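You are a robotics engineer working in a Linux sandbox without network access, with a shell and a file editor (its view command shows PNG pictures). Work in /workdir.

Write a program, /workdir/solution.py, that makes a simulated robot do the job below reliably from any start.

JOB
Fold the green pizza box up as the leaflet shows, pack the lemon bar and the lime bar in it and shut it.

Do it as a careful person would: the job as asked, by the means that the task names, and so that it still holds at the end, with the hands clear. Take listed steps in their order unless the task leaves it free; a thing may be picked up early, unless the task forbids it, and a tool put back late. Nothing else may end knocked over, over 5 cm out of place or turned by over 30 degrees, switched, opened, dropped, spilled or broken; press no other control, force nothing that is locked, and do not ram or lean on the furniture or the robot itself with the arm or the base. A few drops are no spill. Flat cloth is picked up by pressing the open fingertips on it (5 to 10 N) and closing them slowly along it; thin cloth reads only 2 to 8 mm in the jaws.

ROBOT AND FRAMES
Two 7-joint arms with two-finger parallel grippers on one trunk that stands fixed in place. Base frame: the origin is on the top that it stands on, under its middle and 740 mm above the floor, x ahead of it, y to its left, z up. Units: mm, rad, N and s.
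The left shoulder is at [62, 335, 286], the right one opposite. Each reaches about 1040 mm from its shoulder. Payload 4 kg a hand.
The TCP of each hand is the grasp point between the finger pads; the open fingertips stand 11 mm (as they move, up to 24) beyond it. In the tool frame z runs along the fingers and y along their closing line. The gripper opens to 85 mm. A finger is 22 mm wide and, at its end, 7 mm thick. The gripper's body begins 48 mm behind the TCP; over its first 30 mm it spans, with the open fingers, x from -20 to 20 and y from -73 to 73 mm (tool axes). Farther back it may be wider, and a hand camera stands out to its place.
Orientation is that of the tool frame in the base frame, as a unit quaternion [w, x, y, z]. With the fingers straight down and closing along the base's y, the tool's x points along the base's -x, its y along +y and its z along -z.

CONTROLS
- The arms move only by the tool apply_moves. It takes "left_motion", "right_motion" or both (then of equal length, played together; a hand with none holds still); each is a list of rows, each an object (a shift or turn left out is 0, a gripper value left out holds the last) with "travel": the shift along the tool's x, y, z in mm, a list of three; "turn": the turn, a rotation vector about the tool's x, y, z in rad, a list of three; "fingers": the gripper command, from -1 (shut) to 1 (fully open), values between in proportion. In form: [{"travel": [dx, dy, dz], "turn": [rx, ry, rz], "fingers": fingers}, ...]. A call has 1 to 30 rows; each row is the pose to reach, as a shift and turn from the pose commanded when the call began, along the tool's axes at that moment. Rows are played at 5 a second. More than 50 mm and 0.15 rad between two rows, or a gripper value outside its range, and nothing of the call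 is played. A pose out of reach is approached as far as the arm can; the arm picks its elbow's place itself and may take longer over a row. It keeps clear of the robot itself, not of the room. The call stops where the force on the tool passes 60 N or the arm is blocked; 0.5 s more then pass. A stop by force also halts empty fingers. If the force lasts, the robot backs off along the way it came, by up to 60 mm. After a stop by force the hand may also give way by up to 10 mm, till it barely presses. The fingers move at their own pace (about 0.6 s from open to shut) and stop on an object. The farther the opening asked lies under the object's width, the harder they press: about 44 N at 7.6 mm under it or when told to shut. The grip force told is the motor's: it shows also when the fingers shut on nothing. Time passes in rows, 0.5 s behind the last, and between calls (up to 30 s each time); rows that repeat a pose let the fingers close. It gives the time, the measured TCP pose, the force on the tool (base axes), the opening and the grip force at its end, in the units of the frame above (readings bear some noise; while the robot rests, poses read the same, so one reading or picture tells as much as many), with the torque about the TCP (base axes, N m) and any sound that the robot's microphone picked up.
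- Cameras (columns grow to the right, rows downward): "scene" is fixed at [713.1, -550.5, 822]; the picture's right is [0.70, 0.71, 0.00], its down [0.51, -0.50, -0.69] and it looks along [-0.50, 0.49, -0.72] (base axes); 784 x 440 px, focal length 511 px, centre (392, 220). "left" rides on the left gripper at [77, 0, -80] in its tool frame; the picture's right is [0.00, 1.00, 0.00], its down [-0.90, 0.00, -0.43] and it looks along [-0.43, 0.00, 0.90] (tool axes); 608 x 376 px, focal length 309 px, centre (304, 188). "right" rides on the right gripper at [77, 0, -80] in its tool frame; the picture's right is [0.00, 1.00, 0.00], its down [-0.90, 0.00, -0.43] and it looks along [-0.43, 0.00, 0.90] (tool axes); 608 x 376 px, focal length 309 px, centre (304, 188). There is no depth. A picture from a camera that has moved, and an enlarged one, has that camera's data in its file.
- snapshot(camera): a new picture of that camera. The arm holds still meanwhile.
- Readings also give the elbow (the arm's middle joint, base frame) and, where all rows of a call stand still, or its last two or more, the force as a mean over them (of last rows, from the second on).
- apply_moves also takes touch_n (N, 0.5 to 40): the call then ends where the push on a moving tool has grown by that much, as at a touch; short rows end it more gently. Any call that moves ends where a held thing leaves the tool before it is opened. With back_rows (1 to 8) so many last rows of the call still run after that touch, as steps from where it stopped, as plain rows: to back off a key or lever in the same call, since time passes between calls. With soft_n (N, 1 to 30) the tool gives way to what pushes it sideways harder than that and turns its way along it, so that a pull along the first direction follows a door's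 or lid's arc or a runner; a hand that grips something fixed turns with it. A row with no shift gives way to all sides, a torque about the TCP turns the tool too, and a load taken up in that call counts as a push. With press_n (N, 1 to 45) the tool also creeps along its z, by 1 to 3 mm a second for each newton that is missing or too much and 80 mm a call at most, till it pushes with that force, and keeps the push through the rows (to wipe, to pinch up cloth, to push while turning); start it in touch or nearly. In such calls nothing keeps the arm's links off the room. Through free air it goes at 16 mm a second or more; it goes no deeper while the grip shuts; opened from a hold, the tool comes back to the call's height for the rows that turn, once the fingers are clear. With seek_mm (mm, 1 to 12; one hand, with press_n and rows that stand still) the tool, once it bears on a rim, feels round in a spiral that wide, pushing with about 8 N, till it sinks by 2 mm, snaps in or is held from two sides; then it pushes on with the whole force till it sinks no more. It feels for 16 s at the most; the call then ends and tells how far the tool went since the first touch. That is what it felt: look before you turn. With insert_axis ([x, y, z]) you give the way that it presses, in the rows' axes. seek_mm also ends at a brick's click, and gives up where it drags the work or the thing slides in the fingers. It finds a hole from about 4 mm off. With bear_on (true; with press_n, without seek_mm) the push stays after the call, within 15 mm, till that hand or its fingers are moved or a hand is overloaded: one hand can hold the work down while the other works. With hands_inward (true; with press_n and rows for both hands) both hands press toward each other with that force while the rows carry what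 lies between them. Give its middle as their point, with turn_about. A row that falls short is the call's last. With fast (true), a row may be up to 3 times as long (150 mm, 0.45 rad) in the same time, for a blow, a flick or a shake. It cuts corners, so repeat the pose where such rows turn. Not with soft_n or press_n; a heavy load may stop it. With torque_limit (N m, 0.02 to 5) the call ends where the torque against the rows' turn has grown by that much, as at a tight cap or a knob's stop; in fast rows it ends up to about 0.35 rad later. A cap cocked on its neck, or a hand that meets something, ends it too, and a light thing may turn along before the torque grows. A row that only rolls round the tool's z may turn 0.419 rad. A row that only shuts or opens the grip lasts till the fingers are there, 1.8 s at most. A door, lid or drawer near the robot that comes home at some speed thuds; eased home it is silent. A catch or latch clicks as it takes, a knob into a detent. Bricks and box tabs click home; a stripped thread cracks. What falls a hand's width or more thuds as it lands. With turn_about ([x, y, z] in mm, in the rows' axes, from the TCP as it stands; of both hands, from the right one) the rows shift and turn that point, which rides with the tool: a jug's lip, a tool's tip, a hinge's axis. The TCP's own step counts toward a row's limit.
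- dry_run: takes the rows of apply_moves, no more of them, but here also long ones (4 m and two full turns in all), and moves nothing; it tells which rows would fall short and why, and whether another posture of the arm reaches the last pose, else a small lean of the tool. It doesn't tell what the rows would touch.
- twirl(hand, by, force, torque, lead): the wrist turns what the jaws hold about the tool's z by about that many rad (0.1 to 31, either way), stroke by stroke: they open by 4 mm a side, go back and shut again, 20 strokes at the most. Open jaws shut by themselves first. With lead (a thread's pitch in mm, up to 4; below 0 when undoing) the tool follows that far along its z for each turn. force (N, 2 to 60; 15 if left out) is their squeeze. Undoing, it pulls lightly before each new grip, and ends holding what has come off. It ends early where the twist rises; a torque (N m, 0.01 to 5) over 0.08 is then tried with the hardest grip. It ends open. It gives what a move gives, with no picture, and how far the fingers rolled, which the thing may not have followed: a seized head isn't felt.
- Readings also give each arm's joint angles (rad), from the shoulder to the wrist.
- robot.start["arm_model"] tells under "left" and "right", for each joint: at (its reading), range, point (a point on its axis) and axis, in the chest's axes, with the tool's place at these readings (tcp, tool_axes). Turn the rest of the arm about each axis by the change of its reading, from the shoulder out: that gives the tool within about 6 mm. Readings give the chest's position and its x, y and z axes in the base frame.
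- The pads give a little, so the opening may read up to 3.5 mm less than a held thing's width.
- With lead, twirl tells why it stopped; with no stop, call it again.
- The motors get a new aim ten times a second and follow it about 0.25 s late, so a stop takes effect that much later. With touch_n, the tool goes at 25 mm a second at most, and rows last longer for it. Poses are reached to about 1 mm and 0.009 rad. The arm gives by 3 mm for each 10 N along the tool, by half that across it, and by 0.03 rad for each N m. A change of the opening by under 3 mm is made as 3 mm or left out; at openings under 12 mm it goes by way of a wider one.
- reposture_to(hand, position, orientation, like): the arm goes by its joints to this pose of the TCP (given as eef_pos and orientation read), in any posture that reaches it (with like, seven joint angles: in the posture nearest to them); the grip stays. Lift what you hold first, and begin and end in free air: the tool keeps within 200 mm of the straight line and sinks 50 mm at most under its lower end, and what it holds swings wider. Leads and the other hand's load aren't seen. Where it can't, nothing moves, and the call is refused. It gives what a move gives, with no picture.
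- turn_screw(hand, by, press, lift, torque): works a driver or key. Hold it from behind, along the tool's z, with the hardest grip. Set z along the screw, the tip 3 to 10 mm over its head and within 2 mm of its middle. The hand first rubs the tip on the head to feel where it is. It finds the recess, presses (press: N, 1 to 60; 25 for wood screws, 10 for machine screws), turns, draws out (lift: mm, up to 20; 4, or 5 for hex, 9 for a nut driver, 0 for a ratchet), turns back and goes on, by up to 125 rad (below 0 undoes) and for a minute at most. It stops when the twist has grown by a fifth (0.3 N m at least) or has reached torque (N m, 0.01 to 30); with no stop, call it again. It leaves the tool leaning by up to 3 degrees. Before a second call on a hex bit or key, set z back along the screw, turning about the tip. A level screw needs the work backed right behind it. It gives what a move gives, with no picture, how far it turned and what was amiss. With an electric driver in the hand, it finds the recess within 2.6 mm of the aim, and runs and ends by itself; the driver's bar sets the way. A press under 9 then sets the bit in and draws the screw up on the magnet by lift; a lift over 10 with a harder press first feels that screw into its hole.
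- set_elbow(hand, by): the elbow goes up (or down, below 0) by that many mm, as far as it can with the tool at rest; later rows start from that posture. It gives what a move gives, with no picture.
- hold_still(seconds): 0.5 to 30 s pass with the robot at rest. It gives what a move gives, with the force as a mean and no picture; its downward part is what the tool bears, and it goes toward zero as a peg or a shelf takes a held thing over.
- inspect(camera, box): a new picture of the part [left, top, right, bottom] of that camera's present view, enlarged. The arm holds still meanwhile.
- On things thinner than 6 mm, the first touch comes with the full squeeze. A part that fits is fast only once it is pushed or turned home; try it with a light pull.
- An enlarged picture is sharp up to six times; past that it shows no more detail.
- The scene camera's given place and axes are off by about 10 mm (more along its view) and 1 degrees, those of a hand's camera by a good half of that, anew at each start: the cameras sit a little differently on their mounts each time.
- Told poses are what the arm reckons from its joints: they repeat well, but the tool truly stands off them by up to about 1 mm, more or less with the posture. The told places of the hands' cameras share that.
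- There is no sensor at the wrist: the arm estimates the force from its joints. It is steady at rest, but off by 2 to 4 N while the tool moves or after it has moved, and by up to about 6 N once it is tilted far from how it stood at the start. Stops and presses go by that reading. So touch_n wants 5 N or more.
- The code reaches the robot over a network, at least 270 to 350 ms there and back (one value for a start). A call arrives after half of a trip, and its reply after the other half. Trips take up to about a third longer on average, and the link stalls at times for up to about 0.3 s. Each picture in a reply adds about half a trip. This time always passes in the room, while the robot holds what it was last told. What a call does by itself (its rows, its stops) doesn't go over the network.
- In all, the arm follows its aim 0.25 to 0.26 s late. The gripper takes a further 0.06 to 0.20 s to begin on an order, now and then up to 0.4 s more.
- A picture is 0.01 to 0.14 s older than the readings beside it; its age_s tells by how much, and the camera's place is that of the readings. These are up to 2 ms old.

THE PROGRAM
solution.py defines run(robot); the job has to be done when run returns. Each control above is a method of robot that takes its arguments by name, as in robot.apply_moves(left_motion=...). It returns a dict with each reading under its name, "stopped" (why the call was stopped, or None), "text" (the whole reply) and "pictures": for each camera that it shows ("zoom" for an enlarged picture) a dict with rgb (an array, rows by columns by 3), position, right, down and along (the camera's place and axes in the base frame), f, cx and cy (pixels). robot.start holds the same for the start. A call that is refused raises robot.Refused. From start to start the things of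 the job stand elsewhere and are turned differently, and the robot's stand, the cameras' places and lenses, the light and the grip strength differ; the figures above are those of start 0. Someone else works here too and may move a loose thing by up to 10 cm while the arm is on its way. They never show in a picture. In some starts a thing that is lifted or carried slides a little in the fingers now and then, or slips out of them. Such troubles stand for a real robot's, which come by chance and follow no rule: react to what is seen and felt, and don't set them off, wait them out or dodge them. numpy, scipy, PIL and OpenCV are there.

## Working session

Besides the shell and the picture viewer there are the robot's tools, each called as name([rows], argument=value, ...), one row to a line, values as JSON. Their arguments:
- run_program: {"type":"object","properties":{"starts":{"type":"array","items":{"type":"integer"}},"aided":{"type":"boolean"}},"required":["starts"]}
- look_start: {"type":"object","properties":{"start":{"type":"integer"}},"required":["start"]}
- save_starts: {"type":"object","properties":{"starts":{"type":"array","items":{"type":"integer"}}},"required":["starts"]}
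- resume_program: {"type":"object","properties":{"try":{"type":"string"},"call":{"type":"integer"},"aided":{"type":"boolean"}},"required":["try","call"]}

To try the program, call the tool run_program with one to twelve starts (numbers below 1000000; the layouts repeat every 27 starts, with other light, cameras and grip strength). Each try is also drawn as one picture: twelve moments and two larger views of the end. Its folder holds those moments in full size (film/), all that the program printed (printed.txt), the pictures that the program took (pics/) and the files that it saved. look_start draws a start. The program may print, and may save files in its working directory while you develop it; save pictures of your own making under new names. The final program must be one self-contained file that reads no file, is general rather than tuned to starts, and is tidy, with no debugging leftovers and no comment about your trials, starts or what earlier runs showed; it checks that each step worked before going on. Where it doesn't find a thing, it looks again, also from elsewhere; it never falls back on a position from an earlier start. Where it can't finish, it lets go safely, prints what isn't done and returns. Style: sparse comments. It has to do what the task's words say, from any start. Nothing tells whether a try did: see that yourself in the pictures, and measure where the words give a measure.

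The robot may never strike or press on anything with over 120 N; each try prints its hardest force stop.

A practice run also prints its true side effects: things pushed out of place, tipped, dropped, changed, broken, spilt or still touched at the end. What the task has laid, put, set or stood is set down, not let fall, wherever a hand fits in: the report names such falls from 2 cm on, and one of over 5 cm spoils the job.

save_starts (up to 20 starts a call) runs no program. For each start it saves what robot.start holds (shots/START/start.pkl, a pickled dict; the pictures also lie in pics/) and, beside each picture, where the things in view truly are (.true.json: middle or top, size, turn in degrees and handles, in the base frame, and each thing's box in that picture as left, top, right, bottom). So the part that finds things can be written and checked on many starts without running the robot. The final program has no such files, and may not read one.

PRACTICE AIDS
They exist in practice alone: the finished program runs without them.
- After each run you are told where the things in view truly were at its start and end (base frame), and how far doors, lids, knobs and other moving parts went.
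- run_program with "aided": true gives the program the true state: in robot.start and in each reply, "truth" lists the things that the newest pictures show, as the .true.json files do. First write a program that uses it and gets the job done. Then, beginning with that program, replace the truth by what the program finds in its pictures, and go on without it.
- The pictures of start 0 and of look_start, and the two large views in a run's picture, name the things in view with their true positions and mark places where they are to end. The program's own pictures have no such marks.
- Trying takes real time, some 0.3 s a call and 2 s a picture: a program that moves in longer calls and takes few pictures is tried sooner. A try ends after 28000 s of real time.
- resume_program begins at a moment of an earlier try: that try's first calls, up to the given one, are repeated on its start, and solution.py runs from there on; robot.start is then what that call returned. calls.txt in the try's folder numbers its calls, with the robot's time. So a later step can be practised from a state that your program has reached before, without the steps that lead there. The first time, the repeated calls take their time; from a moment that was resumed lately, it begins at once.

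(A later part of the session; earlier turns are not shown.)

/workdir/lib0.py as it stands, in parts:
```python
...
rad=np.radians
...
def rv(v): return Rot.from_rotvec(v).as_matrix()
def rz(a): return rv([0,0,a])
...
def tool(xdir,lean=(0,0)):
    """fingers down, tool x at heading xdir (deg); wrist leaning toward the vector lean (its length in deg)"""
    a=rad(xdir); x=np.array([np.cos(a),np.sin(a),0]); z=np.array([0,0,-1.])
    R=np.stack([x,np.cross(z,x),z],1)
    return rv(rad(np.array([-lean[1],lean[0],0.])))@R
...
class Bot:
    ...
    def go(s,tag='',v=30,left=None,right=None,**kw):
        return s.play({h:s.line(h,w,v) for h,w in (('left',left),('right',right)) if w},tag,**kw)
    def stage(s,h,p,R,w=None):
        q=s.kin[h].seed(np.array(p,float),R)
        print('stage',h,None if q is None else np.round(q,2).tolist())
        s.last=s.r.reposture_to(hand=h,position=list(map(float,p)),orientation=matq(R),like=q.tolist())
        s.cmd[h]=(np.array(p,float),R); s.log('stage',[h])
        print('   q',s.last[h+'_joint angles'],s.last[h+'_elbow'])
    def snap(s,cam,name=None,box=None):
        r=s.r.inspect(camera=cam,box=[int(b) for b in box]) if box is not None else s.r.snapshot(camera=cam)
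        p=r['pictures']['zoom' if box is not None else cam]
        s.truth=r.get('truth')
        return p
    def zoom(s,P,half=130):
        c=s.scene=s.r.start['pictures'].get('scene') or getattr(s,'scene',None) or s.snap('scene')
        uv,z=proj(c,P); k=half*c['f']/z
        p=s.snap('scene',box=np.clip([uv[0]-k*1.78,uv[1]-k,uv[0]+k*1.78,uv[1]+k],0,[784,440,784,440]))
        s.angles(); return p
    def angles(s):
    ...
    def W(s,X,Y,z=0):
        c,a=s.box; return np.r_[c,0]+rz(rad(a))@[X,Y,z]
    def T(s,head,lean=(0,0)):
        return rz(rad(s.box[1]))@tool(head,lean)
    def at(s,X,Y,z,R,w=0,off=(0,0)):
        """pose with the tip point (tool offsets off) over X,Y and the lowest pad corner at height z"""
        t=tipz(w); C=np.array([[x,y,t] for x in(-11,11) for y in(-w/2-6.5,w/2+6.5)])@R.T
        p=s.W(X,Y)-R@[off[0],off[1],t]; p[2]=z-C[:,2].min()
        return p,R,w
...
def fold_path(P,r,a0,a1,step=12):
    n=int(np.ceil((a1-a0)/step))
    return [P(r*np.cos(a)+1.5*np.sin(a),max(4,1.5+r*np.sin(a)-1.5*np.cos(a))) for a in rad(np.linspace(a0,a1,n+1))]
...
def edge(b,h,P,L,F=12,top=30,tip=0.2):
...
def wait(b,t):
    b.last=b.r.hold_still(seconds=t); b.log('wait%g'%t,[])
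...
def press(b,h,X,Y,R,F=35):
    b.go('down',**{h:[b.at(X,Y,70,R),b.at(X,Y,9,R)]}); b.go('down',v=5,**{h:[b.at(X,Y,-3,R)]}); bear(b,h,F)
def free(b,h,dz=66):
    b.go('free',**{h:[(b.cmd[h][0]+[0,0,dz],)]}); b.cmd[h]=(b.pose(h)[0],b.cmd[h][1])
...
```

```bash
cd /workdir
cat > e39.py <<'EOF'
def run(robot):
    b=Bot(robot); b.snap('scene'); b.angles(); b.box=b.tbox
    def S(z,w,t=0):
        M=rz(rad(b.box[1]))@rv([rad(t),0,0]); R=tool(0,(-12,0))
        return b.W(0,-83)+M@(np.array([0,5,z])-R@[0,0,0]),M@R,w
    b.go(left=[b.at(-10,50,170,b.T(-60))]); b.stage('left',*b.at(0,0,170,b.T(0))[:2])
    b.go('to',left=[S(100,30)]); b.go('in',left=[S(42,30)])
    b.go('pinch',left=[S(42,2),(None,),(None,)])
    R=b.T(90,(-16,12))
    def P(u,z): return b.W(-15,81.5+u,z)-R@[-11,0,24-14],R,0
    b.go('to',right=[P(225,70),P(225,41)])
    b.go('tilt',v=5,left=[S(42,2,t) for t in (3,6,9)]); b.zoom(b.W(0,200,30))
    b.go('in',v=6,right=[P(198.5,41)])
    b.go('untilt',v=5,left=[S(42,2,t) for t in (6,3,0)])
    arc=lambda A:[P(202*np.cos(rad(a))+1.5*np.sin(rad(a)),1.5+202*np.sin(rad(a))) for a in A]
    b.go('raise',v=15,right=arc([18,25,35]))
    b.go('raise',v=20,right=arc([45,55,65]))
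    b.go('raise',v=20,right=arc([75,85,92])); wait(b,5)
    b.go('back',v=20,right=arc([80,70,60,50,40,30])); wait(b,3)
    b.go('raise',v=20,right=arc([35,45,55]))
    b.go('raise',v=20,right=arc([65,75,85,90]))
    R2=b.T(90,(-10,0))
    P2=lambda u,z:b.at(-10,81.5+u,z,R2,0,(-11,0))
    Q=lambda A,r=132:[P2(-r*np.sin(rad(a))+1.5*np.cos(rad(a)),52.5+r*np.cos(rad(a))+1.5*np.sin(rad(a))) for a in A]
    b.go('shut',v=15,right=Q([5,15,25]))
    b.go('open',left=[S(42,30),(None,),(None,),S(100,30),([300,200,200],)]); b.stage('left',np.array([400,330,200.]),tool(90))
    b.go('shut',v=15,right=Q([35,45,55,68]))
    b.go('shut',v=10,right=Q([74,80]))
    b.go('shut',v=10,right=Q([85,90]))
    b.go('shut',v=10,right=Q([92.5])); wait(b,8)
    b.go('off',v=15,right=Q([85,70,50])); wait(b,5)
EOF
cat lib0.py e39.py > solution.py
```

```text
(no output)
```

resume_program(try="045_start26", call=204, aided=true)

```text
start 26: the program ran to its end; ended at 538 s after 30 calls; force stops 0; side effects: lemon bar broken; gift lid is still touched; picture: runs/053_start26/film.png
truly, at the start (base frame, mm): green pizza box middle [203.0, -123.0, 2.0], turned 179.0 degrees; lemon bar middle [242.0, 140.0, 10.0], turned -119.0 degrees; green pizza box inside top [203.0, -125.0, 3.0], turned 179.0 degrees; lime bar middle [19.0, 144.0, 10.0], turned 160.0 degrees; green pizza box left back ear middle [303.0, -231.0, 2.0], turned to 0.0 degrees (shut 90.0, open 0.0); green pizza box left lid wing middle [291.0, -337.0, 2.0], turned to 0.0 degrees (shut 90.0, open 0.0); green pizza box left front ear middle [307.0, -17.0, 2.0], turned to -0.0 degrees (shut 90.0, open 0.0); green pizza box left side middle [305.0, -125.0, 2.0], turned to -0.0 degrees (shut 90.0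, open 0.0); green pizza box lid middle [200.0, -332.0, 2.0], turned to 0.0 degrees (shut 90.0, open 0.0); green pizza box back wall middle [201.0, -230.0, 2.0], turned to -0.0 degrees (shut 90.0, open 0.0); green pizza box inner wall middle [206.0, 42.0, 2.0], turned to 0.0 degrees (shut 90.0, open 0.0); green pizza box lid flap middle [198.0, -429.0, 2.0], turned to 0.0 degrees (shut 90.0, open 0.0); green pizza box wall top middle [205.0, 13.0, 2.0], turned to -0.0 degrees (shut 90.0, open 0.0); green pizza box front wall middle [205.0, -16.0, 2.0], turned to -0.0 degrees (shut 90.0, open 0.0); green pizza box right lid wing middle [108.0, -334.0, 2.0], turned to 0.0 degrees (shut 90.0, open 0.0); green pizza box right back ear middle [99.0, -228.0, 2.0], turned to 0.0 degrees (shut 90.0, open 0.0)
truly, at the end (base frame, mm): green pizza box middle [201.0, 109.0, 2.0], turned -177.0 degrees; lemon bar middle [170.0, 104.0, 13.0], turned -177.0 degrees; green pizza box inside top [201.0, 107.0, 3.0], turned -177.0 degrees; lime bar middle [19.0, 144.0, 10.0], turned 160.0 degrees; green pizza box lid flap middle [200.0, 140.0, 166.0], turned to 37.2 degrees (shut 90.0, open 0.0); green pizza box lid middle [204.0, 67.0, 107.0], turned to 56.9 degrees (shut 90.0, open 0.0); green pizza box left lid wing middle [272.0, 87.0, 96.0], turned to 96.6 degrees (shut 90.0, open 0.0); green pizza box right lid wing middle [133.0, 80.0, 96.0], turned to 96.9 degrees (shut 90.0, open 0.0); green pizza box left back ear middle [254.0, 33.0, 27.0], turned to 88.6 degrees (shut 90.0, open 0.0); green pizza box back wall middle [206.0, 21.0, 26.0], turned to 76.1 degrees (shut 90.0, open 0.0); green pizza box left side middle [278.0, 113.0, 27.0], turned to 89.1 degrees (shut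 90.0, open 0.0); green pizza box right back ear middle [158.0, 27.0, 27.0], turned to 89.1 degrees (shut 90.0, open 0.0); green pizza box right side middle [125.0, 104.0, 27.0], turned to 89.4 degrees (shut 90.0, open 0.0)
truly, parts that move: green pizza box left back ear turns from 90 (shut) to 0 (open) degrees: 0 at the start, 0 to 90.1 on the way, 88.6 at the end; green pizza box left lid wing turns from 90 (shut) to 0 (open) degrees: 0 at the start, 0 to 96.8 on the way, 96.6 at the end; green pizza box left front ear turns from 90 (shut) to 0 (open) degrees: -0 at the start, -0 to -0 on the way, -0 at the end; green pizza box left side turns from 90 (shut) to 0 (open) degrees: -0 at the start, -0 to 89.1 on the way, 89.1 at the end; green pizza box lid turns from 90 (shut) to 0 (open) degrees: 0 at the start, -0.7 to 87.7 on the way, 56.9 at the end; green pizza box back wall turns from 90 (shut) to 0 (open) degrees: -0 at the start, -1.9 to 90.5 on the way, 76.1 at the end; green pizza box inner wall turns from 90 (shut) to 0 (open) degrees: 0 at the start, 0 to 98.7 on the way, 98.7 at the end; green pizza box lid flap turns from 90 (shut) to 0 (open) degrees: 0 at the start, 0 to 101.4 on the way, 37.2 at the end
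0 lemon bar=[168, 77, 13]y-180 lime bar=[19, 144, 10]y160 LF=101 RLW=97 LLW=97 RS=89 IW=97 WT=82 FW=90
stage left [1.03, 0.11, -0.03, 2.15, 0.0, 0.88, 2.08]
[461] stage |L e(0 0 1) w0 F(0 0 -2) |R F(-2 0 1)
   q [0.955, 0.113, -0.108, 2.147, 0.01, 0.883, 2.072] [92.1, 295.0, 704.0]
[464] in |L e(0 0 0) w30 F(-1 -1 1) |R F(-2 0 1)
[466] pinch |L e(0 0 0) w10 F(-1 -1 2) |R F(-2 0 1)
      T: pizza box=[200, 77, 2]y-180 lemon bar=[168, 76, 13]y-180 IW=99
[468] tilt |L e(0 0 0) w10 F(1 0 -2) |R F(-2 -2 1)
      T: pizza box=[199, 79, 14]y180t8 lemon bar=[168, 80, 25]y-180t8 L=-1 BW=-2
      T: pizza box=[199, 79, 14]y-180t8 LS=89 RBE=94 LBE=86
[471] in |L F(1 3 -2) |R e(0 -1 1) w0 F(-3 -4 0)
      T: pizza box=[199, 80, 13]y-180t8 lemon bar=[167, 81, 24]y-180t8 BW=-1
[473] untilt |L e(0 1 0) w10 F(2 2 -1) |R F(-2 -3 -1)
      T: pizza box=[200, 78, 2]y-180 lemon bar=[168, 77, 13]y-180 L=7 BW=8
[475] raise |L F(2 0 -1) |R e(1 -1 0) w0 F(-2 -4 -2)
      T: pizza box=[200, 77, 2]y-180 lemon bar=[168, 76, 13]y-180 L=14 BW=25
[477] raise |L F(2 0 0) |R e(1 0 1) w0 F(-1 -2 0)
      T: L=13 LBE=87 BW=56
[479] raise |L F(2 0 0) |R e(1 0 0) w0 F(-2 -4 1)
      T: L=11 BW=85 LBE=89
[484] wait5 |L F(2 0 -1) |R F(-3 -4 1)
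      T: L=10 BW=86
[488] back |L F(2 0 -1) |R e(0 0 0) w0 F(-2 1 2)
      T: L=0 LBE=86 BW=39
[492] wait3 |L F(2 -1 -1) |R F(-2 0 2)
[493] raise |L F(2 -1 0) |R e(0 0 1) w0 F(-2 -2 1)
      T: L=2 LBE=87 BW=54
[496] raise |L F(2 0 0) |R e(2 0 0) w0 F(-2 -3 1)
      T: L=7 BW=86 LBE=89
[498] shut |L F(2 0 -1) |R e(1 -1 0) w0 F(-2 -3 1)
      T: L=24 BW=91 LBE=90
[501] open |L e(0 1 0) w30 F(1 -2 -1) |R F(-3 -1 1)
      T: pizza box=[201, 107, 2]y-177 lemon bar=[169, 104, 13]y-177 LF=82 L=14 BW=88 WT=80
stage left [-0.11, 0.22, -0.13, 2.0, 0.04, 0.93, -1.61]
[514] stage |L e(0 0 0) w30 F(1 -2 0) |R F(-2 -1 1)
      T: L=15
   q [-0.115, 0.216, -0.131, 1.995, 0.035, 0.934, -1.602] [149.0, 345.8, 697.1]
[517] shut |L F(1 -2 -1) |R e(2 0 0) w0 F(-3 -1 0)
      T: pizza box=[201, 108, 2]y-177 lemon bar=[170, 104, 13]y-177 L=61 LF=83 BW=91
[518] shut |L F(1 -2 -1) |R e(1 0 1) w0 F(-2 0 3)
      T: L=76 LF=78
[520] shut |L F(1 -2 -1) |R e(1 1 4) w0 F(-1 -3 9)
      T: L=86 LF=31
[521] shut |L F(1 -2 0) |R e(1 1 7) w0 F(-3 -4 14)
      T: L=88 LF=11
[530] wait8 |L F(1 -2 -1) |R F(-2 -3 14)
      T: pizza box=[201, 109, 2]y-177 LF=10
[532] off |L F(1 -2 -1) |R e(1 -1 0) w0 F(-1 -1 0)
      T: LF=37 L=57 LBE=89 BW=76 RBE=89
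[538] wait5 |L F(1 -2 -1) |R F(-1 -1 0)
```

```bash
cd /workdir; grep -n " 49[0-9]\." runs/053_start26/calls.txt; cat > e40.py <<'EOF'
def run(robot):
    b=Bot(robot); b.snap('scene'); b.angles(); b.box=b.tbox
    p=b.cmd['left'][0]
    b.go('open',left=[(None,None,30),(None,),(None,),(p+[0,0,45],),(p+[100,50,60],),(p+[130,50,150],)]); b.stage('left',np.array([400,330,200.]),tool(90))
    R2=b.T(90,(-10,0))
    P2=lambda u,z:b.at(-10,81.5+u,z,R2,0,(-11,0))
    Q=lambda A:[P2(-r*np.sin(rad(a))+1.5*np.cos(rad(a)),52.5+r*np.cos(rad(a))+1.5*np.sin(rad(a))) for a,r in A]
    b.go('shut',v=15,right=Q([(5,138),(15,133),(25,128)]))
    b.go('shut',v=15,right=Q([(35,124),(45,120),(55,118),(68,118)]))
    b.go('shut',v=10,right=Q([(74,118),(80,118)]))
    b.go('shut',v=10,right=Q([(85,118),(90,118)]))
    b.go('shut',v=10,right=Q([(93,118)])); wait(b,8)
    b.go('off',v=5,right=Q([(85,118),(80,118)]))
    b.go('off',v=15,right=Q([(70,118),(50,130),(40,170)])); wait(b,5)
EOF
cat lib0.py e40.py > solution.py
```

```text
222:222 491.6 s hold_still
223:223 493.4 s apply_moves
224:224 495.6 s apply_moves
225:225 497.6 s apply_moves
```

resume_program(try="053_start26", call=224, aided=true)

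```text
start 26: the program ran to its end; ended at 543 s after 12 calls; force stops 2, the hardest at 71 N; side effects: lemon bar broken; gift lid is still touched; picture: runs/054_start26/film.png
truly, at the start (base frame, mm): green pizza box middle [203.0, -123.0, 2.0], turned 179.0 degrees; lemon bar middle [242.0, 140.0, 10.0], turned -119.0 degrees; green pizza box inside top [203.0, -125.0, 3.0], turned 179.0 degrees; lime bar middle [19.0, 144.0, 10.0], turned 160.0 degrees; green pizza box left back ear middle [303.0, -231.0, 2.0], turned to 0.0 degrees (shut 90.0, open 0.0); green pizza box left lid wing middle [291.0, -337.0, 2.0], turned to 0.0 degrees (shut 90.0, open 0.0); green pizza box left front ear middle [307.0, -17.0, 2.0], turned to -0.0 degrees (shut 90.0, open 0.0); green pizza box left side middle [305.0, -125.0, 2.0], turned to -0.0 degrees (shut 90.0, open 0.0); green pizza box lid middle [200.0, -332.0, 2.0], turned to 0.0 degrees (shut 90.0, open 0.0); green pizza box back wall middle [201.0, -230.0, 2.0], turned to -0.0 degrees (shut 90.0, open 0.0); green pizza box inner wall middle [206.0, 42.0, 2.0], turned to 0.0 degrees (shut 90.0, open 0.0); green pizza box lid flap middle [198.0, -429.0, 2.0], turned to 0.0 degrees (shut 90.0, open 0.0); green pizza box wall top middle [205.0, 13.0, 2.0], turned to -0.0 degrees (shut 90.0, open 0.0); green pizza box front wall middle [205.0, -16.0, 2.0], turned to -0.0 degrees (shut 90.0, open 0.0); green pizza box right lid wing middle [108.0, -334.0, 2.0], turned to 0.0 degrees (shut 90.0, open 0.0); green pizza box right back ear middle [99.0, -228.0, 2.0], turned to 0.0 degrees (shut 90.0, open 0.0)
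truly, at the end (base frame, mm): green pizza box middle [192.0, 193.0, 2.0], turned -176.0 degrees; lime bar middle [19.0, 144.0, 10.0], turned 160.0 degrees; green pizza box lid flap middle [197.0, 125.0, 200.0], turned to 102.0 degrees (shut 90.0, open 0.0); green pizza box lid middle [198.0, 103.0, 128.0], turned to 12.7 degrees (shut 90.0, open 0.0); green pizza box left lid wing middle [266.0, 128.0, 131.0], turned to 96.6 degrees (shut 90.0, open 0.0); green pizza box right lid wing middle [127.0, 118.0, 131.0], turned to 96.9 degrees (shut 90.0, open 0.0); green pizza box back wall middle [198.0, 107.0, 27.0], turned to 78.3 degrees (shut 90.0, open 0.0); green pizza box left side middle [269.0, 199.0, 27.0], turned to 88.7 degrees (shut 90.0, open 0.0); green pizza box right side middle [115.0, 188.0, 27.0], turned to 89.1 degrees (shut 90.0, open 0.0); green pizza box wall top middle [186.0, 272.0, 53.0], turned to 80.4 degrees (shut 90.0, open 0.0); green pizza box inner wall middle [186.0, 268.0, 28.0], turned to 98.7 degrees (shut 90.0, open 0.0)
truly, parts that move: green pizza box left back ear turns from 90 (shut) to 0 (open) degrees: 0 at the start, 0 to 0 on the way, 0 at the end; green pizza box left lid wing turns from 90 (shut) to 0 (open) degrees: 0 at the start, 0 to 96.8 on the way, 96.6 at the end; green pizza box left front ear turns from 90 (shut) to 0 (open) degrees: -0 at the start, -0 to -0 on the way, -0 at the end; green pizza box left side turns from 90 (shut) to 0 (open) degrees: -0 at the start, -0 to 88.9 on the way, 88.7 at the end; green pizza box lid turns from 90 (shut) to 0 (open) degrees: 0 at the start, -0.7 to 13.5 on the way, 12.7 at the end; green pizza box back wall turns from 90 (shut) to 0 (open) degrees: -0 at the start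, -1.9 to 90.8 on the way, 78.3 at the end; green pizza box inner wall turns from 90 (shut) to 0 (open) degrees: 0 at the start, 0 to 98.7 on the way, 98.7 at the end; green pizza box lid flap turns from 90 (shut) to 0 (open) degrees: 0 at the start, 0 to 121.5 on the way, 102 at the end
      T: pizza box=[200, 77, 2]y-180 lemon bar=[168, 76, 13]y-180 lime bar=[19, 144, 10]y160 WT=82 IW=99 FW=90 LF=101 L=7 LLW=97 RS=89 RLW=97 BW=86
      T: LS=89
[500] open |L e(0 0 1) w30 F(1 -2 -2) |R F(-2 -3 0)
      T: pizza box=[200, 78, 2]y-180 lemon bar=[168, 77, 13]y-180
stage left [-0.11, 0.22, -0.13, 2.0, 0.04, 0.93, -1.61]
[514] stage |L e(-1 0 0) w30 F(0 -2 -1) |R F(-2 -3 0)
   q [-0.094, 0.215, -0.101, 1.998, 0.021, 0.93, -1.585] [147.9, 344.2, 696.9]
[516] shut |L F(0 -2 -1) |R e(-1 0 0) w0 F(-3 -1 -1)
      T: pizza box=[192, 124, 2]y-172 lemon bar=[161, 119, 13]y-172 L=9
[518] shut |L F(0 -2 -1) |R e(0 0 2) w0 F(-2 0 5)
      T: pizza box=[181, 175, 2]y-166 lemon bar=[150, 166, 13]y-166 BW=91
[520] shut |L F(0 -2 -1) |R e(2 1 20) w0 F(-2 -10 40)
      T: pizza box=[186, 183, 1]y-171 lemon bar=[155, 177, 12]y-171 L=11 LF=106
[521] shut |L F(0 -2 -1) |R e(4 2 43) w0 F(-3 -4 8) STOP row 4 (right hand): the force on the tool passed its limit at 65
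      T: pizza box=[187, 185, 2]y-171 lemon bar=[156, 179, 13]y-171 LF=108
[523] shut |L F(-1 -2 0) |R e(5 4 48) w0 F(-3 -5 9) STOP row 5 (right hand): the force on the tool passed its limit at 71
      T: pizza box=[190, 189, 2]y-173 lemon bar=[158, 184, 13]y-173 LF=109
[532] wait8 |L F(0 -2 -1) |R F(-3 -4 8)
      T: pizza box=[190, 190, 2]y-174 lemon bar=[159, 186, 13]y-173 LF=107
[534] off |L F(0 -2 -1) |R e(5 8 17) w0 F(-1 -2 38)
      T: pizza box=[193, 193, 1]y-176 lemon bar=[161, 190, 13]y-175 L=10 LF=122
[537] off |L F(0 -2 -1) |R e(0 0 -4) w0 F(-1 -1 -1)
      T: pizza box=[192, 193, 2]y-176 lemon bar=[160, 190, 13]y-176 LF=102 L=13 BW=78
[543] wait5 |L F(-1 -2 0) |R F(-1 0 -1)
```

```bash
cd /workdir
cat > e41.py <<'EOF'
def run(robot):
    b=Bot(robot); b.snap('scene'); b.angles(); b.box=b.tbox
    p=b.cmd['left'][0]; H=b.T(270,(-18,-12))
    b.go('open',left=[(None,None,30),(None,),(None,),(p+[0,0,45],),(p+[100,50,60],),(p+[130,50,170],None,0)]); b.stage('left',*b.at(-130,-150,170,H)[:2])
    b.go('to',left=[b.at(-10,-110,80,H),b.at(-10,-110,30,H),b.at(-10,-80,30,H,0,(-11,0))])
    R2=b.T(90,(-8,6))
    P2=lambda u,z:b.at(-10,81.5+u,z,R2,0,(-11,0))
    Q=lambda A:[P2(-r*np.sin(rad(a))+1.5*np.cos(rad(a)),52.5+r*np.cos(rad(a))+1.5*np.sin(rad(a))) for a,r in A]
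    b.go('shut',v=15,right=Q([(5,138),(15,133),(25,128)]))
    b.go('shut',v=15,right=Q([(35,124),(45,120),(52,118)]))
    b.go('away',left=[b.at(-60,-170,60,H),b.at(-130,-190,100,H)])
    b.go('shut',v=10,right=Q([(62,118),(72,118)]),touch_n=12)
    b.go('shut',v=10,right=Q([(76,118),(80,118)]),touch_n=12)
    b.go('shut',v=10,right=Q([(85,118),(90,118)]),touch_n=12)
    b.go('shut',v=10,right=Q([(93,118)]),touch_n=15); wait(b,8)
    b.go('off',v=5,right=Q([(85,118),(80,118)]))
    b.go('off',v=15,right=Q([(70,118),(50,130),(40,170)])); wait(b,5)
EOF
cat lib0.py e41.py > solution.py
```

```text
(no output)
```

resume_program(try="053_start26", call=224, aided=true)

```text
start 26: the program ran to its end; ended at 548 s after 15 calls; force stops 0; side effects: lemon bar broken; picture: runs/055_start26/film.png
truly, at the start (base frame, mm): green pizza box middle [203.0, -123.0, 2.0], turned 179.0 degrees; lemon bar middle [242.0, 140.0, 10.0], turned -119.0 degrees; green pizza box inside top [203.0, -125.0, 3.0], turned 179.0 degrees; lime bar middle [19.0, 144.0, 10.0], turned 160.0 degrees; green pizza box left back ear middle [303.0, -231.0, 2.0], turned to 0.0 degrees (shut 90.0, open 0.0); green pizza box left lid wing middle [291.0, -337.0, 2.0], turned to 0.0 degrees (shut 90.0, open 0.0); green pizza box left front ear middle [307.0, -17.0, 2.0], turned to -0.0 degrees (shut 90.0, open 0.0); green pizza box left side middle [305.0, -125.0, 2.0], turned to -0.0 degrees (shut 90.0, open 0.0); green pizza box lid middle [200.0, -332.0, 2.0], turned to 0.0 degrees (shut 90.0, open 0.0); green pizza box back wall middle [201.0, -230.0, 2.0], turned to -0.0 degrees (shut 90.0, open 0.0); green pizza box inner wall middle [206.0, 42.0, 2.0], turned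 to 0.0 degrees (shut 90.0, open 0.0); green pizza box lid flap middle [198.0, -429.0, 2.0], turned to 0.0 degrees (shut 90.0, open 0.0); green pizza box wall top middle [205.0, 13.0, 2.0], turned to -0.0 degrees (shut 90.0, open 0.0); green pizza box front wall middle [205.0, -16.0, 2.0], turned to -0.0 degrees (shut 90.0, open 0.0); green pizza box right lid wing middle [108.0, -334.0, 2.0], turned to 0.0 degrees (shut 90.0, open 0.0); green pizza box right back ear middle [99.0, -228.0, 2.0], turned to 0.0 degrees (shut 90.0, open 0.0)
truly, at the end (base frame, mm): green pizza box middle [200.0, 73.0, 2.0], turned -179.0 degrees; lemon bar middle [168.0, 73.0, 13.0], turned -179.0 degrees; green pizza box inside top [200.0, 72.0, 3.0], turned -179.0 degrees; lime bar middle [19.0, 144.0, 10.0], turned 160.0 degrees; green pizza box lid flap middle [201.0, 22.0, 178.0], turned to 101.0 degrees (shut 90.0, open 0.0); green pizza box left lid wing middle [271.0, 2.0, 112.0], turned to 96.6 degrees (shut 90.0, open 0.0); green pizza box lid middle [202.0, -19.0, 115.0], turned to 55.6 degrees (shut 90.0, open 0.0); green pizza box wall top middle [199.0, 152.0, 53.0], turned to 79.8 degrees (shut 90.0, open 0.0); green pizza box left front ear middle [246.0, 153.0, 27.0], turned to 89.6 degrees (shut 90.0, open 0.0); green pizza box inner wall middle [199.0, 148.0, 29.0], turned to 99.2 degrees (shut 90.0, open 0.0); green pizza box left side middle [277.0, 75.0, 27.0], turned to 89.5 degrees (shut 90.0, open 0.0); green pizza box front wall middle [199.0, 155.0, 27.0], turned to 89.5 degrees (shut 90.0, open 0.0); green pizza box right front ear middle [152.0, 151.0, 27.0], turned to 89.6 degrees (shut 90.0, open 0.0); green pizza box right side middle [124.0, 72.0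, 27.0], turned to 89.7 degrees (shut 90.0, open 0.0); green pizza box back wall middle [202.0, -24.0, 21.0], turned to 50.9 degrees (shut 90.0, open 0.0)
truly, parts that move: green pizza box left back ear turns from 90 (shut) to 0 (open) degrees: 0 at the start, 0 to 0 on the way, 0 at the end; green pizza box left lid wing turns from 90 (shut) to 0 (open) degrees: 0 at the start, 0 to 96.7 on the way, 96.6 at the end; green pizza box left front ear turns from 90 (shut) to 0 (open) degrees: -0 at the start, -0 to 89.6 on the way, 89.6 at the end; green pizza box left side turns from 90 (shut) to 0 (open) degrees: -0 at the start, -0 to 89.5 on the way, 89.5 at the end; green pizza box lid turns from 90 (shut) to 0 (open) degrees: 0 at the start, 0 to 92.4 on the way, 55.6 at the end; green pizza box back wall turns from 90 (shut) to 0 (open) degrees: -0 at the start, -0 to 90.5 on the way, 50.9 at the end; green pizza box inner wall turns from 90 (shut) to 0 (open) degrees: 0 at the start, 0 to 99.2 on the way, 99.2 at the end; green pizza box lid flap turns from 90 (shut) to 0 (open) degrees: 0 at the start, 0 to 101.3 on the way, 101 at the end
      T: pizza box=[200, 77, 2]y-180 lemon bar=[168, 76, 13]y-180 lime bar=[19, 144, 10]y160 WT=82 IW=99 FW=90 LF=101 RFE=90 L=7 LLW=97 LS=89 RS=89 RLW=97 BW=86 RBE=94
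[500] open |L e(0 0 1) w0 F(1 -2 -2) |R F(-2 -3 0)
      T: pizza box=[200, 78, 2]y-180 lemon bar=[168, 77, 13]y-180 WT=80
stage left [-0.15, 0.34, -0.3, 1.94, -0.17, 1.17, -1.64]
[514] stage |L e(0 0 0) w0 F(-1 -2 0) |R F(-2 -3 0)
   q [-0.148, 0.339, -0.312, 1.936, -0.159, 1.164, -1.648] [195.0, 356.0, 682.8]
      T: pizza box=[200, 73, 2]y-180 lemon bar=[168, 73, 13]y-179 BW=87
[518] shut |L F(0 -1 -1) |R e(0 0 1) w0 F(-2 -1 2)
      T: pizza box=[200, 73, 2]y-179 lemon bar=[168, 72, 13]y-179 L=25 BW=91
[520] shut |L F(0 -1 -1) |R e(0 0 0) w0 F(-1 -2 2)
      T: L=51
[522] away |L e(0 1 0) w0 F(0 -1 0) |R F(-1 -3 2)
[524] shut |L F(0 -1 0) |R e(0 0 0) w0 F(-3 -1 1)
      T: pizza box=[200, 74, 2]y-179 lemon bar=[169, 73, 13]y-179 L=70
[526] shut |L F(0 -1 0) |R e(-1 0 0) w0 F(-1 -2 1)
      T: L=78
[528] shut |L F(0 -1 0) |R e(1 0 0) w0 F(-2 -1 3)
      T: pizza box=[200, 73, 2]y-179 L=89 BW=90
[529] shut |L F(0 -1 0) |R e(0 0 1) w0 F(-1 -2 3)
      T: L=92 LS=90 RS=90
[537] wait8 |L F(0 -1 0) |R F(-2 -2 2)
      T: pizza box=[200, 74, 2]y-179 lemon bar=[168, 73, 13]y-179 BW=91
[540] off |L F(0 -1 0) |R e(0 0 0) w0 F(-3 0 0)
      T: pizza box=[200, 73, 2]y-179 L=83 BW=87
[542] off |L F(0 -1 0) |R e(1 -1 0) w0 F(-2 -2 1)
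      T: L=56 BW=51
[548] wait5 |L F(0 -1 0) |R F(-2 -2 1)
```

```bash
cd /workdir
cat > e42.py <<'EOF'
def run(robot):
    b=Bot(robot); b.snap('scene'); b.angles(); b.box=b.tbox
    def S(z,w,t=0):
        M=rz(rad(b.box[1]))@rv([rad(t),0,0]); R=tool(180,(-8,0))
        return b.W(0,-83)+M@np.array([0,5,z]),M@R,w
    b.go(left=[([230,60,190],tool(170))]); b.stage('left',np.array([230,60,190.]),tool(0))
    b.go('to',left=[S(100,30)]); b.go('in',left=[S(42,30)]); b.go('pinch',left=[S(42,2),(None,),(None,)])
    b.box=(np.array([200,40.]),180)
    b.go('drag',v=15,left=[S(42,2)]); b.go('open',left=[S(42,30),(None,),(None,),S(100,30)]); b.box=b.tbox
    b.go(left=[b.at(0,40,90,b.T(90)),b.at(40,120,90,b.T(0,(12,0)))],right=[b.at(-130,225,90,b.T(180,(-10,0)))])
    cfg=(('right','left',-1,b.T(180),b.T(0,(12,0))),('left','right',1,b.T(0),b.T(180,(-16,0))))
    for h,o,sx,R,H in cfg:
        P=lambda u,z:b.at(sx*(72+u),205,z,R,0,(-11,0))
        b.go(**{h:[P(49,70),P(49,20)]})
        press(b,o,-36*sx,195,H,38)
        way=edge(b,h,P,43)
        b.go('fold',v=8,**{h:way+fold_path(P,34,45,110)}); wait(b,5)
        b.go('back',v=20,**{h:[P(0,36),P(32,36)]})
        b.go('rest',**{h:[P(32,70)]})
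        free(b,o)
    b.box=b.tbox
    R=b.T(90,(-14,0))
    P=lambda u,z:b.at(-30,285+u,z,R,0,(-11,0))
    b.go('to',left=[b.at(60,130,80,b.T(0)),b.at(10,160,80,b.T(0,(0,-10)))],right=[b.at(-40,280,80,b.T(135,(-16,0))),P(50,70)])
    press(b,'left',10,190,b.T(0,(0,-10)),38)
    way=edge(b,'right',P,43)
    b.go('fold',v=8,right=way+fold_path(P,34,45,175)); wait(b,5)
    b.go('back',v=20,right=[P(-15,48),P(22,48)]); wait(b,2)
    free(b,'left'); b.box=b.tbox
    b.go('to',left=[b.at(0,40,90,b.T(90)),S(100,30)]); b.go('in',left=[S(42,30)])
    b.go('pinch',left=[S(42,2),(None,),(None,)])
    R=b.T(90,(-16,12))
    def P(u,z): return b.W(-15,81.5+u,z)-R@[-11,0,24-14],R,0
    b.go('to',right=[P(225,70),P(225,43)])
    b.go('tilt',v=5,left=[S(42,2,t) for t in (3,6,9)])
    b.go('in',v=6,right=[P(198.5,43)])
    b.go('untilt',v=5,left=[S(42,2,t) for t in (6,3,0)])
    arc=lambda A:[P(202*np.cos(rad(a))+1.5*np.sin(rad(a)),1.5+202*np.sin(rad(a))) for a in A]
    b.go('raise',v=20,right=arc([18,25,35,45,55,65,75,85,95])); wait(b,5)
    b.go('back',v=20,right=arc([80,70,60,50,40,30])); wait(b,1)
    b.go('open',left=[S(42,30),(None,),(None,),S(130,30)])
EOF
cat lib0.py e42.py > solution.py
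```

```text
(no output)
```

resume_program(try="044_start26", call=160, aided=true)

```text
start 26: the program ran to its end; ended at 499 s after 61 calls; force stops 0; side effects: lemon bar broken; picture: runs/056_start26/film.png
truly, at the start (base frame, mm): green pizza box middle [203.0, -123.0, 2.0], turned 179.0 degrees; lemon bar middle [242.0, 140.0, 10.0], turned -119.0 degrees; green pizza box inside top [203.0, -125.0, 3.0], turned 179.0 degrees; lime bar middle [19.0, 144.0, 10.0], turned 160.0 degrees; green pizza box left back ear middle [303.0, -231.0, 2.0], turned to 0.0 degrees (shut 90.0, open 0.0); green pizza box left lid wing middle [291.0, -337.0, 2.0], turned to 0.0 degrees (shut 90.0, open 0.0); green pizza box left front ear middle [307.0, -17.0, 2.0], turned to -0.0 degrees (shut 90.0, open 0.0); green pizza box left side middle [305.0, -125.0, 2.0], turned to -0.0 degrees (shut 90.0, open 0.0); green pizza box lid middle [200.0, -332.0, 2.0], turned to 0.0 degrees (shut 90.0, open 0.0); green pizza box back wall middle [201.0, -230.0, 2.0], turned to -0.0 degrees (shut 90.0, open 0.0); green pizza box inner wall middle [206.0, 42.0, 2.0], turned to 0.0 degrees (shut 90.0, open 0.0); green pizza box lid flap middle [198.0, -429.0, 2.0], turned to 0.0 degrees (shut 90.0, open 0.0); green pizza box wall top middle [205.0, 13.0, 2.0], turned to -0.0 degrees (shut 90.0, open 0.0); green pizza box front wall middle [205.0, -16.0, 2.0], turned to -0.0 degrees (shut 90.0, open 0.0); green pizza box right lid wing middle [108.0, -334.0, 2.0], turned to 0.0 degrees (shut 90.0, open 0.0); green pizza box right back ear middle [99.0, -228.0, 2.0], turned to 0.0 degrees (shut 90.0, open 0.0)
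truly, at the end (base frame, mm): green pizza box middle [200.0, 37.0, 2.0], turned -180.0 degrees; lemon bar middle [168.0, 36.0, 13.0], turned -179.0 degrees; green pizza box inside top [200.0, 35.0, 3.0], turned -180.0 degrees; lime bar middle [19.0, 144.0, 10.0], turned 160.0 degrees; green pizza box lid flap middle [202.0, -183.0, 147.0], turned to 101.3 degrees (shut 90.0, open 0.0); green pizza box wall top middle [199.0, 115.0, 53.0], turned to 79.4 degrees (shut 90.0, open 0.0); green pizza box lid middle [201.0, -142.0, 84.0], turned to 0.2 degrees (shut 90.0, open 0.0); green pizza box inner wall middle [199.0, 112.0, 29.0], turned to 99.6 degrees (shut 90.0, open 0.0); green pizza box front wall middle [199.0, 119.0, 27.0], turned to 89.5 degrees (shut 90.0, open 0.0); green pizza box right front ear middle [152.0, 115.0, 27.0], turned to 89.6 degrees (shut 90.0, open 0.0); green pizza box left lid wing middle [283.0, -133.0, 99.0], turned to 59.7 degrees (shut 90.0, open 0.0); green pizza box right lid wing middle [120.0, -134.0, 100.0], turned to 62.0 degrees (shut 90.0, open 0.0); green pizza box right side middle [123.0, 36.0, 27.0], turned to 89.4 degrees (shut 90.0, open 0.0); green pizza box left side middle [277.0, 37.0, 27.0], turned to 88.8 degrees (shut 90.0, open 0.0); green pizza box right back ear middle [152.0, -40.0, 27.0], turned to 93.7 degrees (shut 90.0, open 0.0); green pizza box back wall middle [201.0, -64.0, 18.0], turned to 40.4 degrees (shut 90.0, open 0.0)
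truly, parts that move: green pizza box left back ear turns from 90 (shut) to 0 (open) degrees: 0 at the start, 0 to 86.2 on the way, 86.2 at the end; green pizza box left lid wing turns from 90 (shut) to 0 (open) degrees: 0 at the start, -0.1 to 104.5 on the way, 59.7 at the end; green pizza box left front ear turns from 90 (shut) to 0 (open) degrees: -0 at the start, -0 to -0 on the way, -0 at the end; green pizza box left side turns from 90 (shut) to 0 (open) degrees: -0 at the start, -0 to 88.9 on the way, 88.8 at the end; green pizza box lid turns from 90 (shut) to 0 (open) degrees: 0 at the start, -0.7 to 10.6 on the way, 0.2 at the end; green pizza box back wall turns from 90 (shut) to 0 (open) degrees: -0 at the start, -0.2 to 89.7 on the way, 40.4 at the end; green pizza box inner wall turns from 90 (shut) to 0 (open) degrees: 0 at the start, 0 to 99.8 on the way, 99.6 at the end; green pizza box lid flap turns from 90 (shut) to 0 (open) degrees: 0 at the start, 0 to 172 on the way, 101.3 at the end
0 0) w0 F(-2 11 38) |R F(-2 0 2)
      T: RLW=1 BW=-0
      T: LLW=-0
      T: LLW=0
[389] edge1 |L F(-2 11 37) |R e(5 0 1) w0 F(6 -3 2)
      T: LLW=1
[390] edge1 |L F(-2 11 37) |R e(7 0 2) w0 F(10 -5 2)
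[392] lift |L F(-2 11 37) |R e(0 0 1) w0 F(-1 1 3)
      T: LLW=5
[396] fold |L F(-2 11 37) |R e(2 1 2) w0 F(3 0 2)
      T: pizza box=[200, 39, 2]y-180 LLW=104
[402] wait5 |L F(-2 10 37) |R F(2 0 3)
      T: LLW=105
[403] back |L F(-2 10 37) |R e(0 0 0) w0 F(-2 0 2)
      T: LLW=60
[404] rest |L F(-2 10 37) |R e(0 0 1) w0 F(0 -1 0)
      T: BW=0
      T: BW=-0
[413] bear |L F(0 -3 0) |R e(0 0 0) w0 F(0 -1 39)
      T: RLW=-0
      T: RLW=0
[418] edge1 |L e(-6 0 0) w0 F(-8 -2 3) |R F(0 -1 39)
[420] lift |L e(1 0 0) w0 F(1 -1 0) |R F(0 -1 39)
      T: RLW=4
[424] fold |L e(-1 -1 0) w0 F(-3 -1 1) |R F(0 -1 39)
      T: RLW=107
[429] wait5 |L F(-3 -1 0) |R F(0 -1 39)
      T: RLW=108
[431] back |L e(0 0 -1) w0 F(2 -3 -1) |R F(0 -1 39)
      T: RLW=62
[432] rest |L e(0 0 0) w0 F(1 0 -2) |R F(0 -1 39)
      T: pizza box=[199, 39, 2]y180 BW=0
[442] bear |L e(0 0 0) w0 F(-1 14 36) |R F(-2 0 2)
      T: pizza box=[199, 38, 2]y180 BW=-0
[448] edge1 |L F(-1 13 36) |R e(-1 -7 1) w0 F(-2 -23 2)
      T: lemon bar=[168, 37, 13]y-180
[450] lift |L F(-1 13 36) |R e(-1 0 0) w0 F(-1 -1 2)
      T: LF=7
[455] fold |L F(-1 13 36) |R e(0 0 0) w0 F(0 0 4)
      T: pizza box=[199, 38, 2]y-180 LF=172
[461] wait5 |L F(-1 13 35) |R F(0 -2 3)
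[462] back |L F(0 13 35) |R e(0 0 0) w0 F(-3 1 1)
      T: LF=101
[465] wait2 |L F(-1 12 35) |R F(-3 1 1)
      T: BW=0
[473] in |L e(-1 1 -2) w30 F(1 0 -2) |R F(-3 1 1)
[475] pinch |L e(-1 0 -1) w10 F(1 0 -1) |R F(-3 1 1)
      T: pizza box=[199, 37, 2]y-180 lemon bar=[168, 36, 13]y-180 IW=100
[478] tilt |L e(0 0 -2) w10 F(0 -1 0) |R F(-1 0 0)
      T: pizza box=[200, 39, 14]y-179t9 lemon bar=[168, 39, 25]y-179t9 L=-1
[480] in |L F(0 1 0) |R e(0 -1 0) w0 F(-3 -6 0)
      T: pizza box=[199, 40, 13]y-179t8 lemon bar=[168, 41, 25]y-179t8
[481] untilt |L e(-1 0 -1) w10 F(2 0 0) |R F(-3 -4 -1)
      T: pizza box=[199, 38, 2]y-179 lemon bar=[168, 37, 13]y-179 L=7
[486] raise |L F(2 -1 -1) |R e(2 0 0) w0 F(-2 -2 -1)
      T: pizza box=[200, 37, 2]y-179 lemon bar=[168, 36, 13]y-179 L=11 BW=89
[491] wait5 |L F(2 -1 -1) |R F(-3 -2 -1)
      T: L=9 BW=90
[495] back |L F(2 -1 -1) |R e(0 0 0) w0 F(-1 0 1)
      T: pizza box=[200, 37, 2]y-180 L=0
[496] wait1 |L F(2 -1 -1) |R F(-1 0 1)
[499] open |L e(0 0 -1) w30 F(0 0 0) |R F(-1 0 1)
      T: WT=79 BW=40
```

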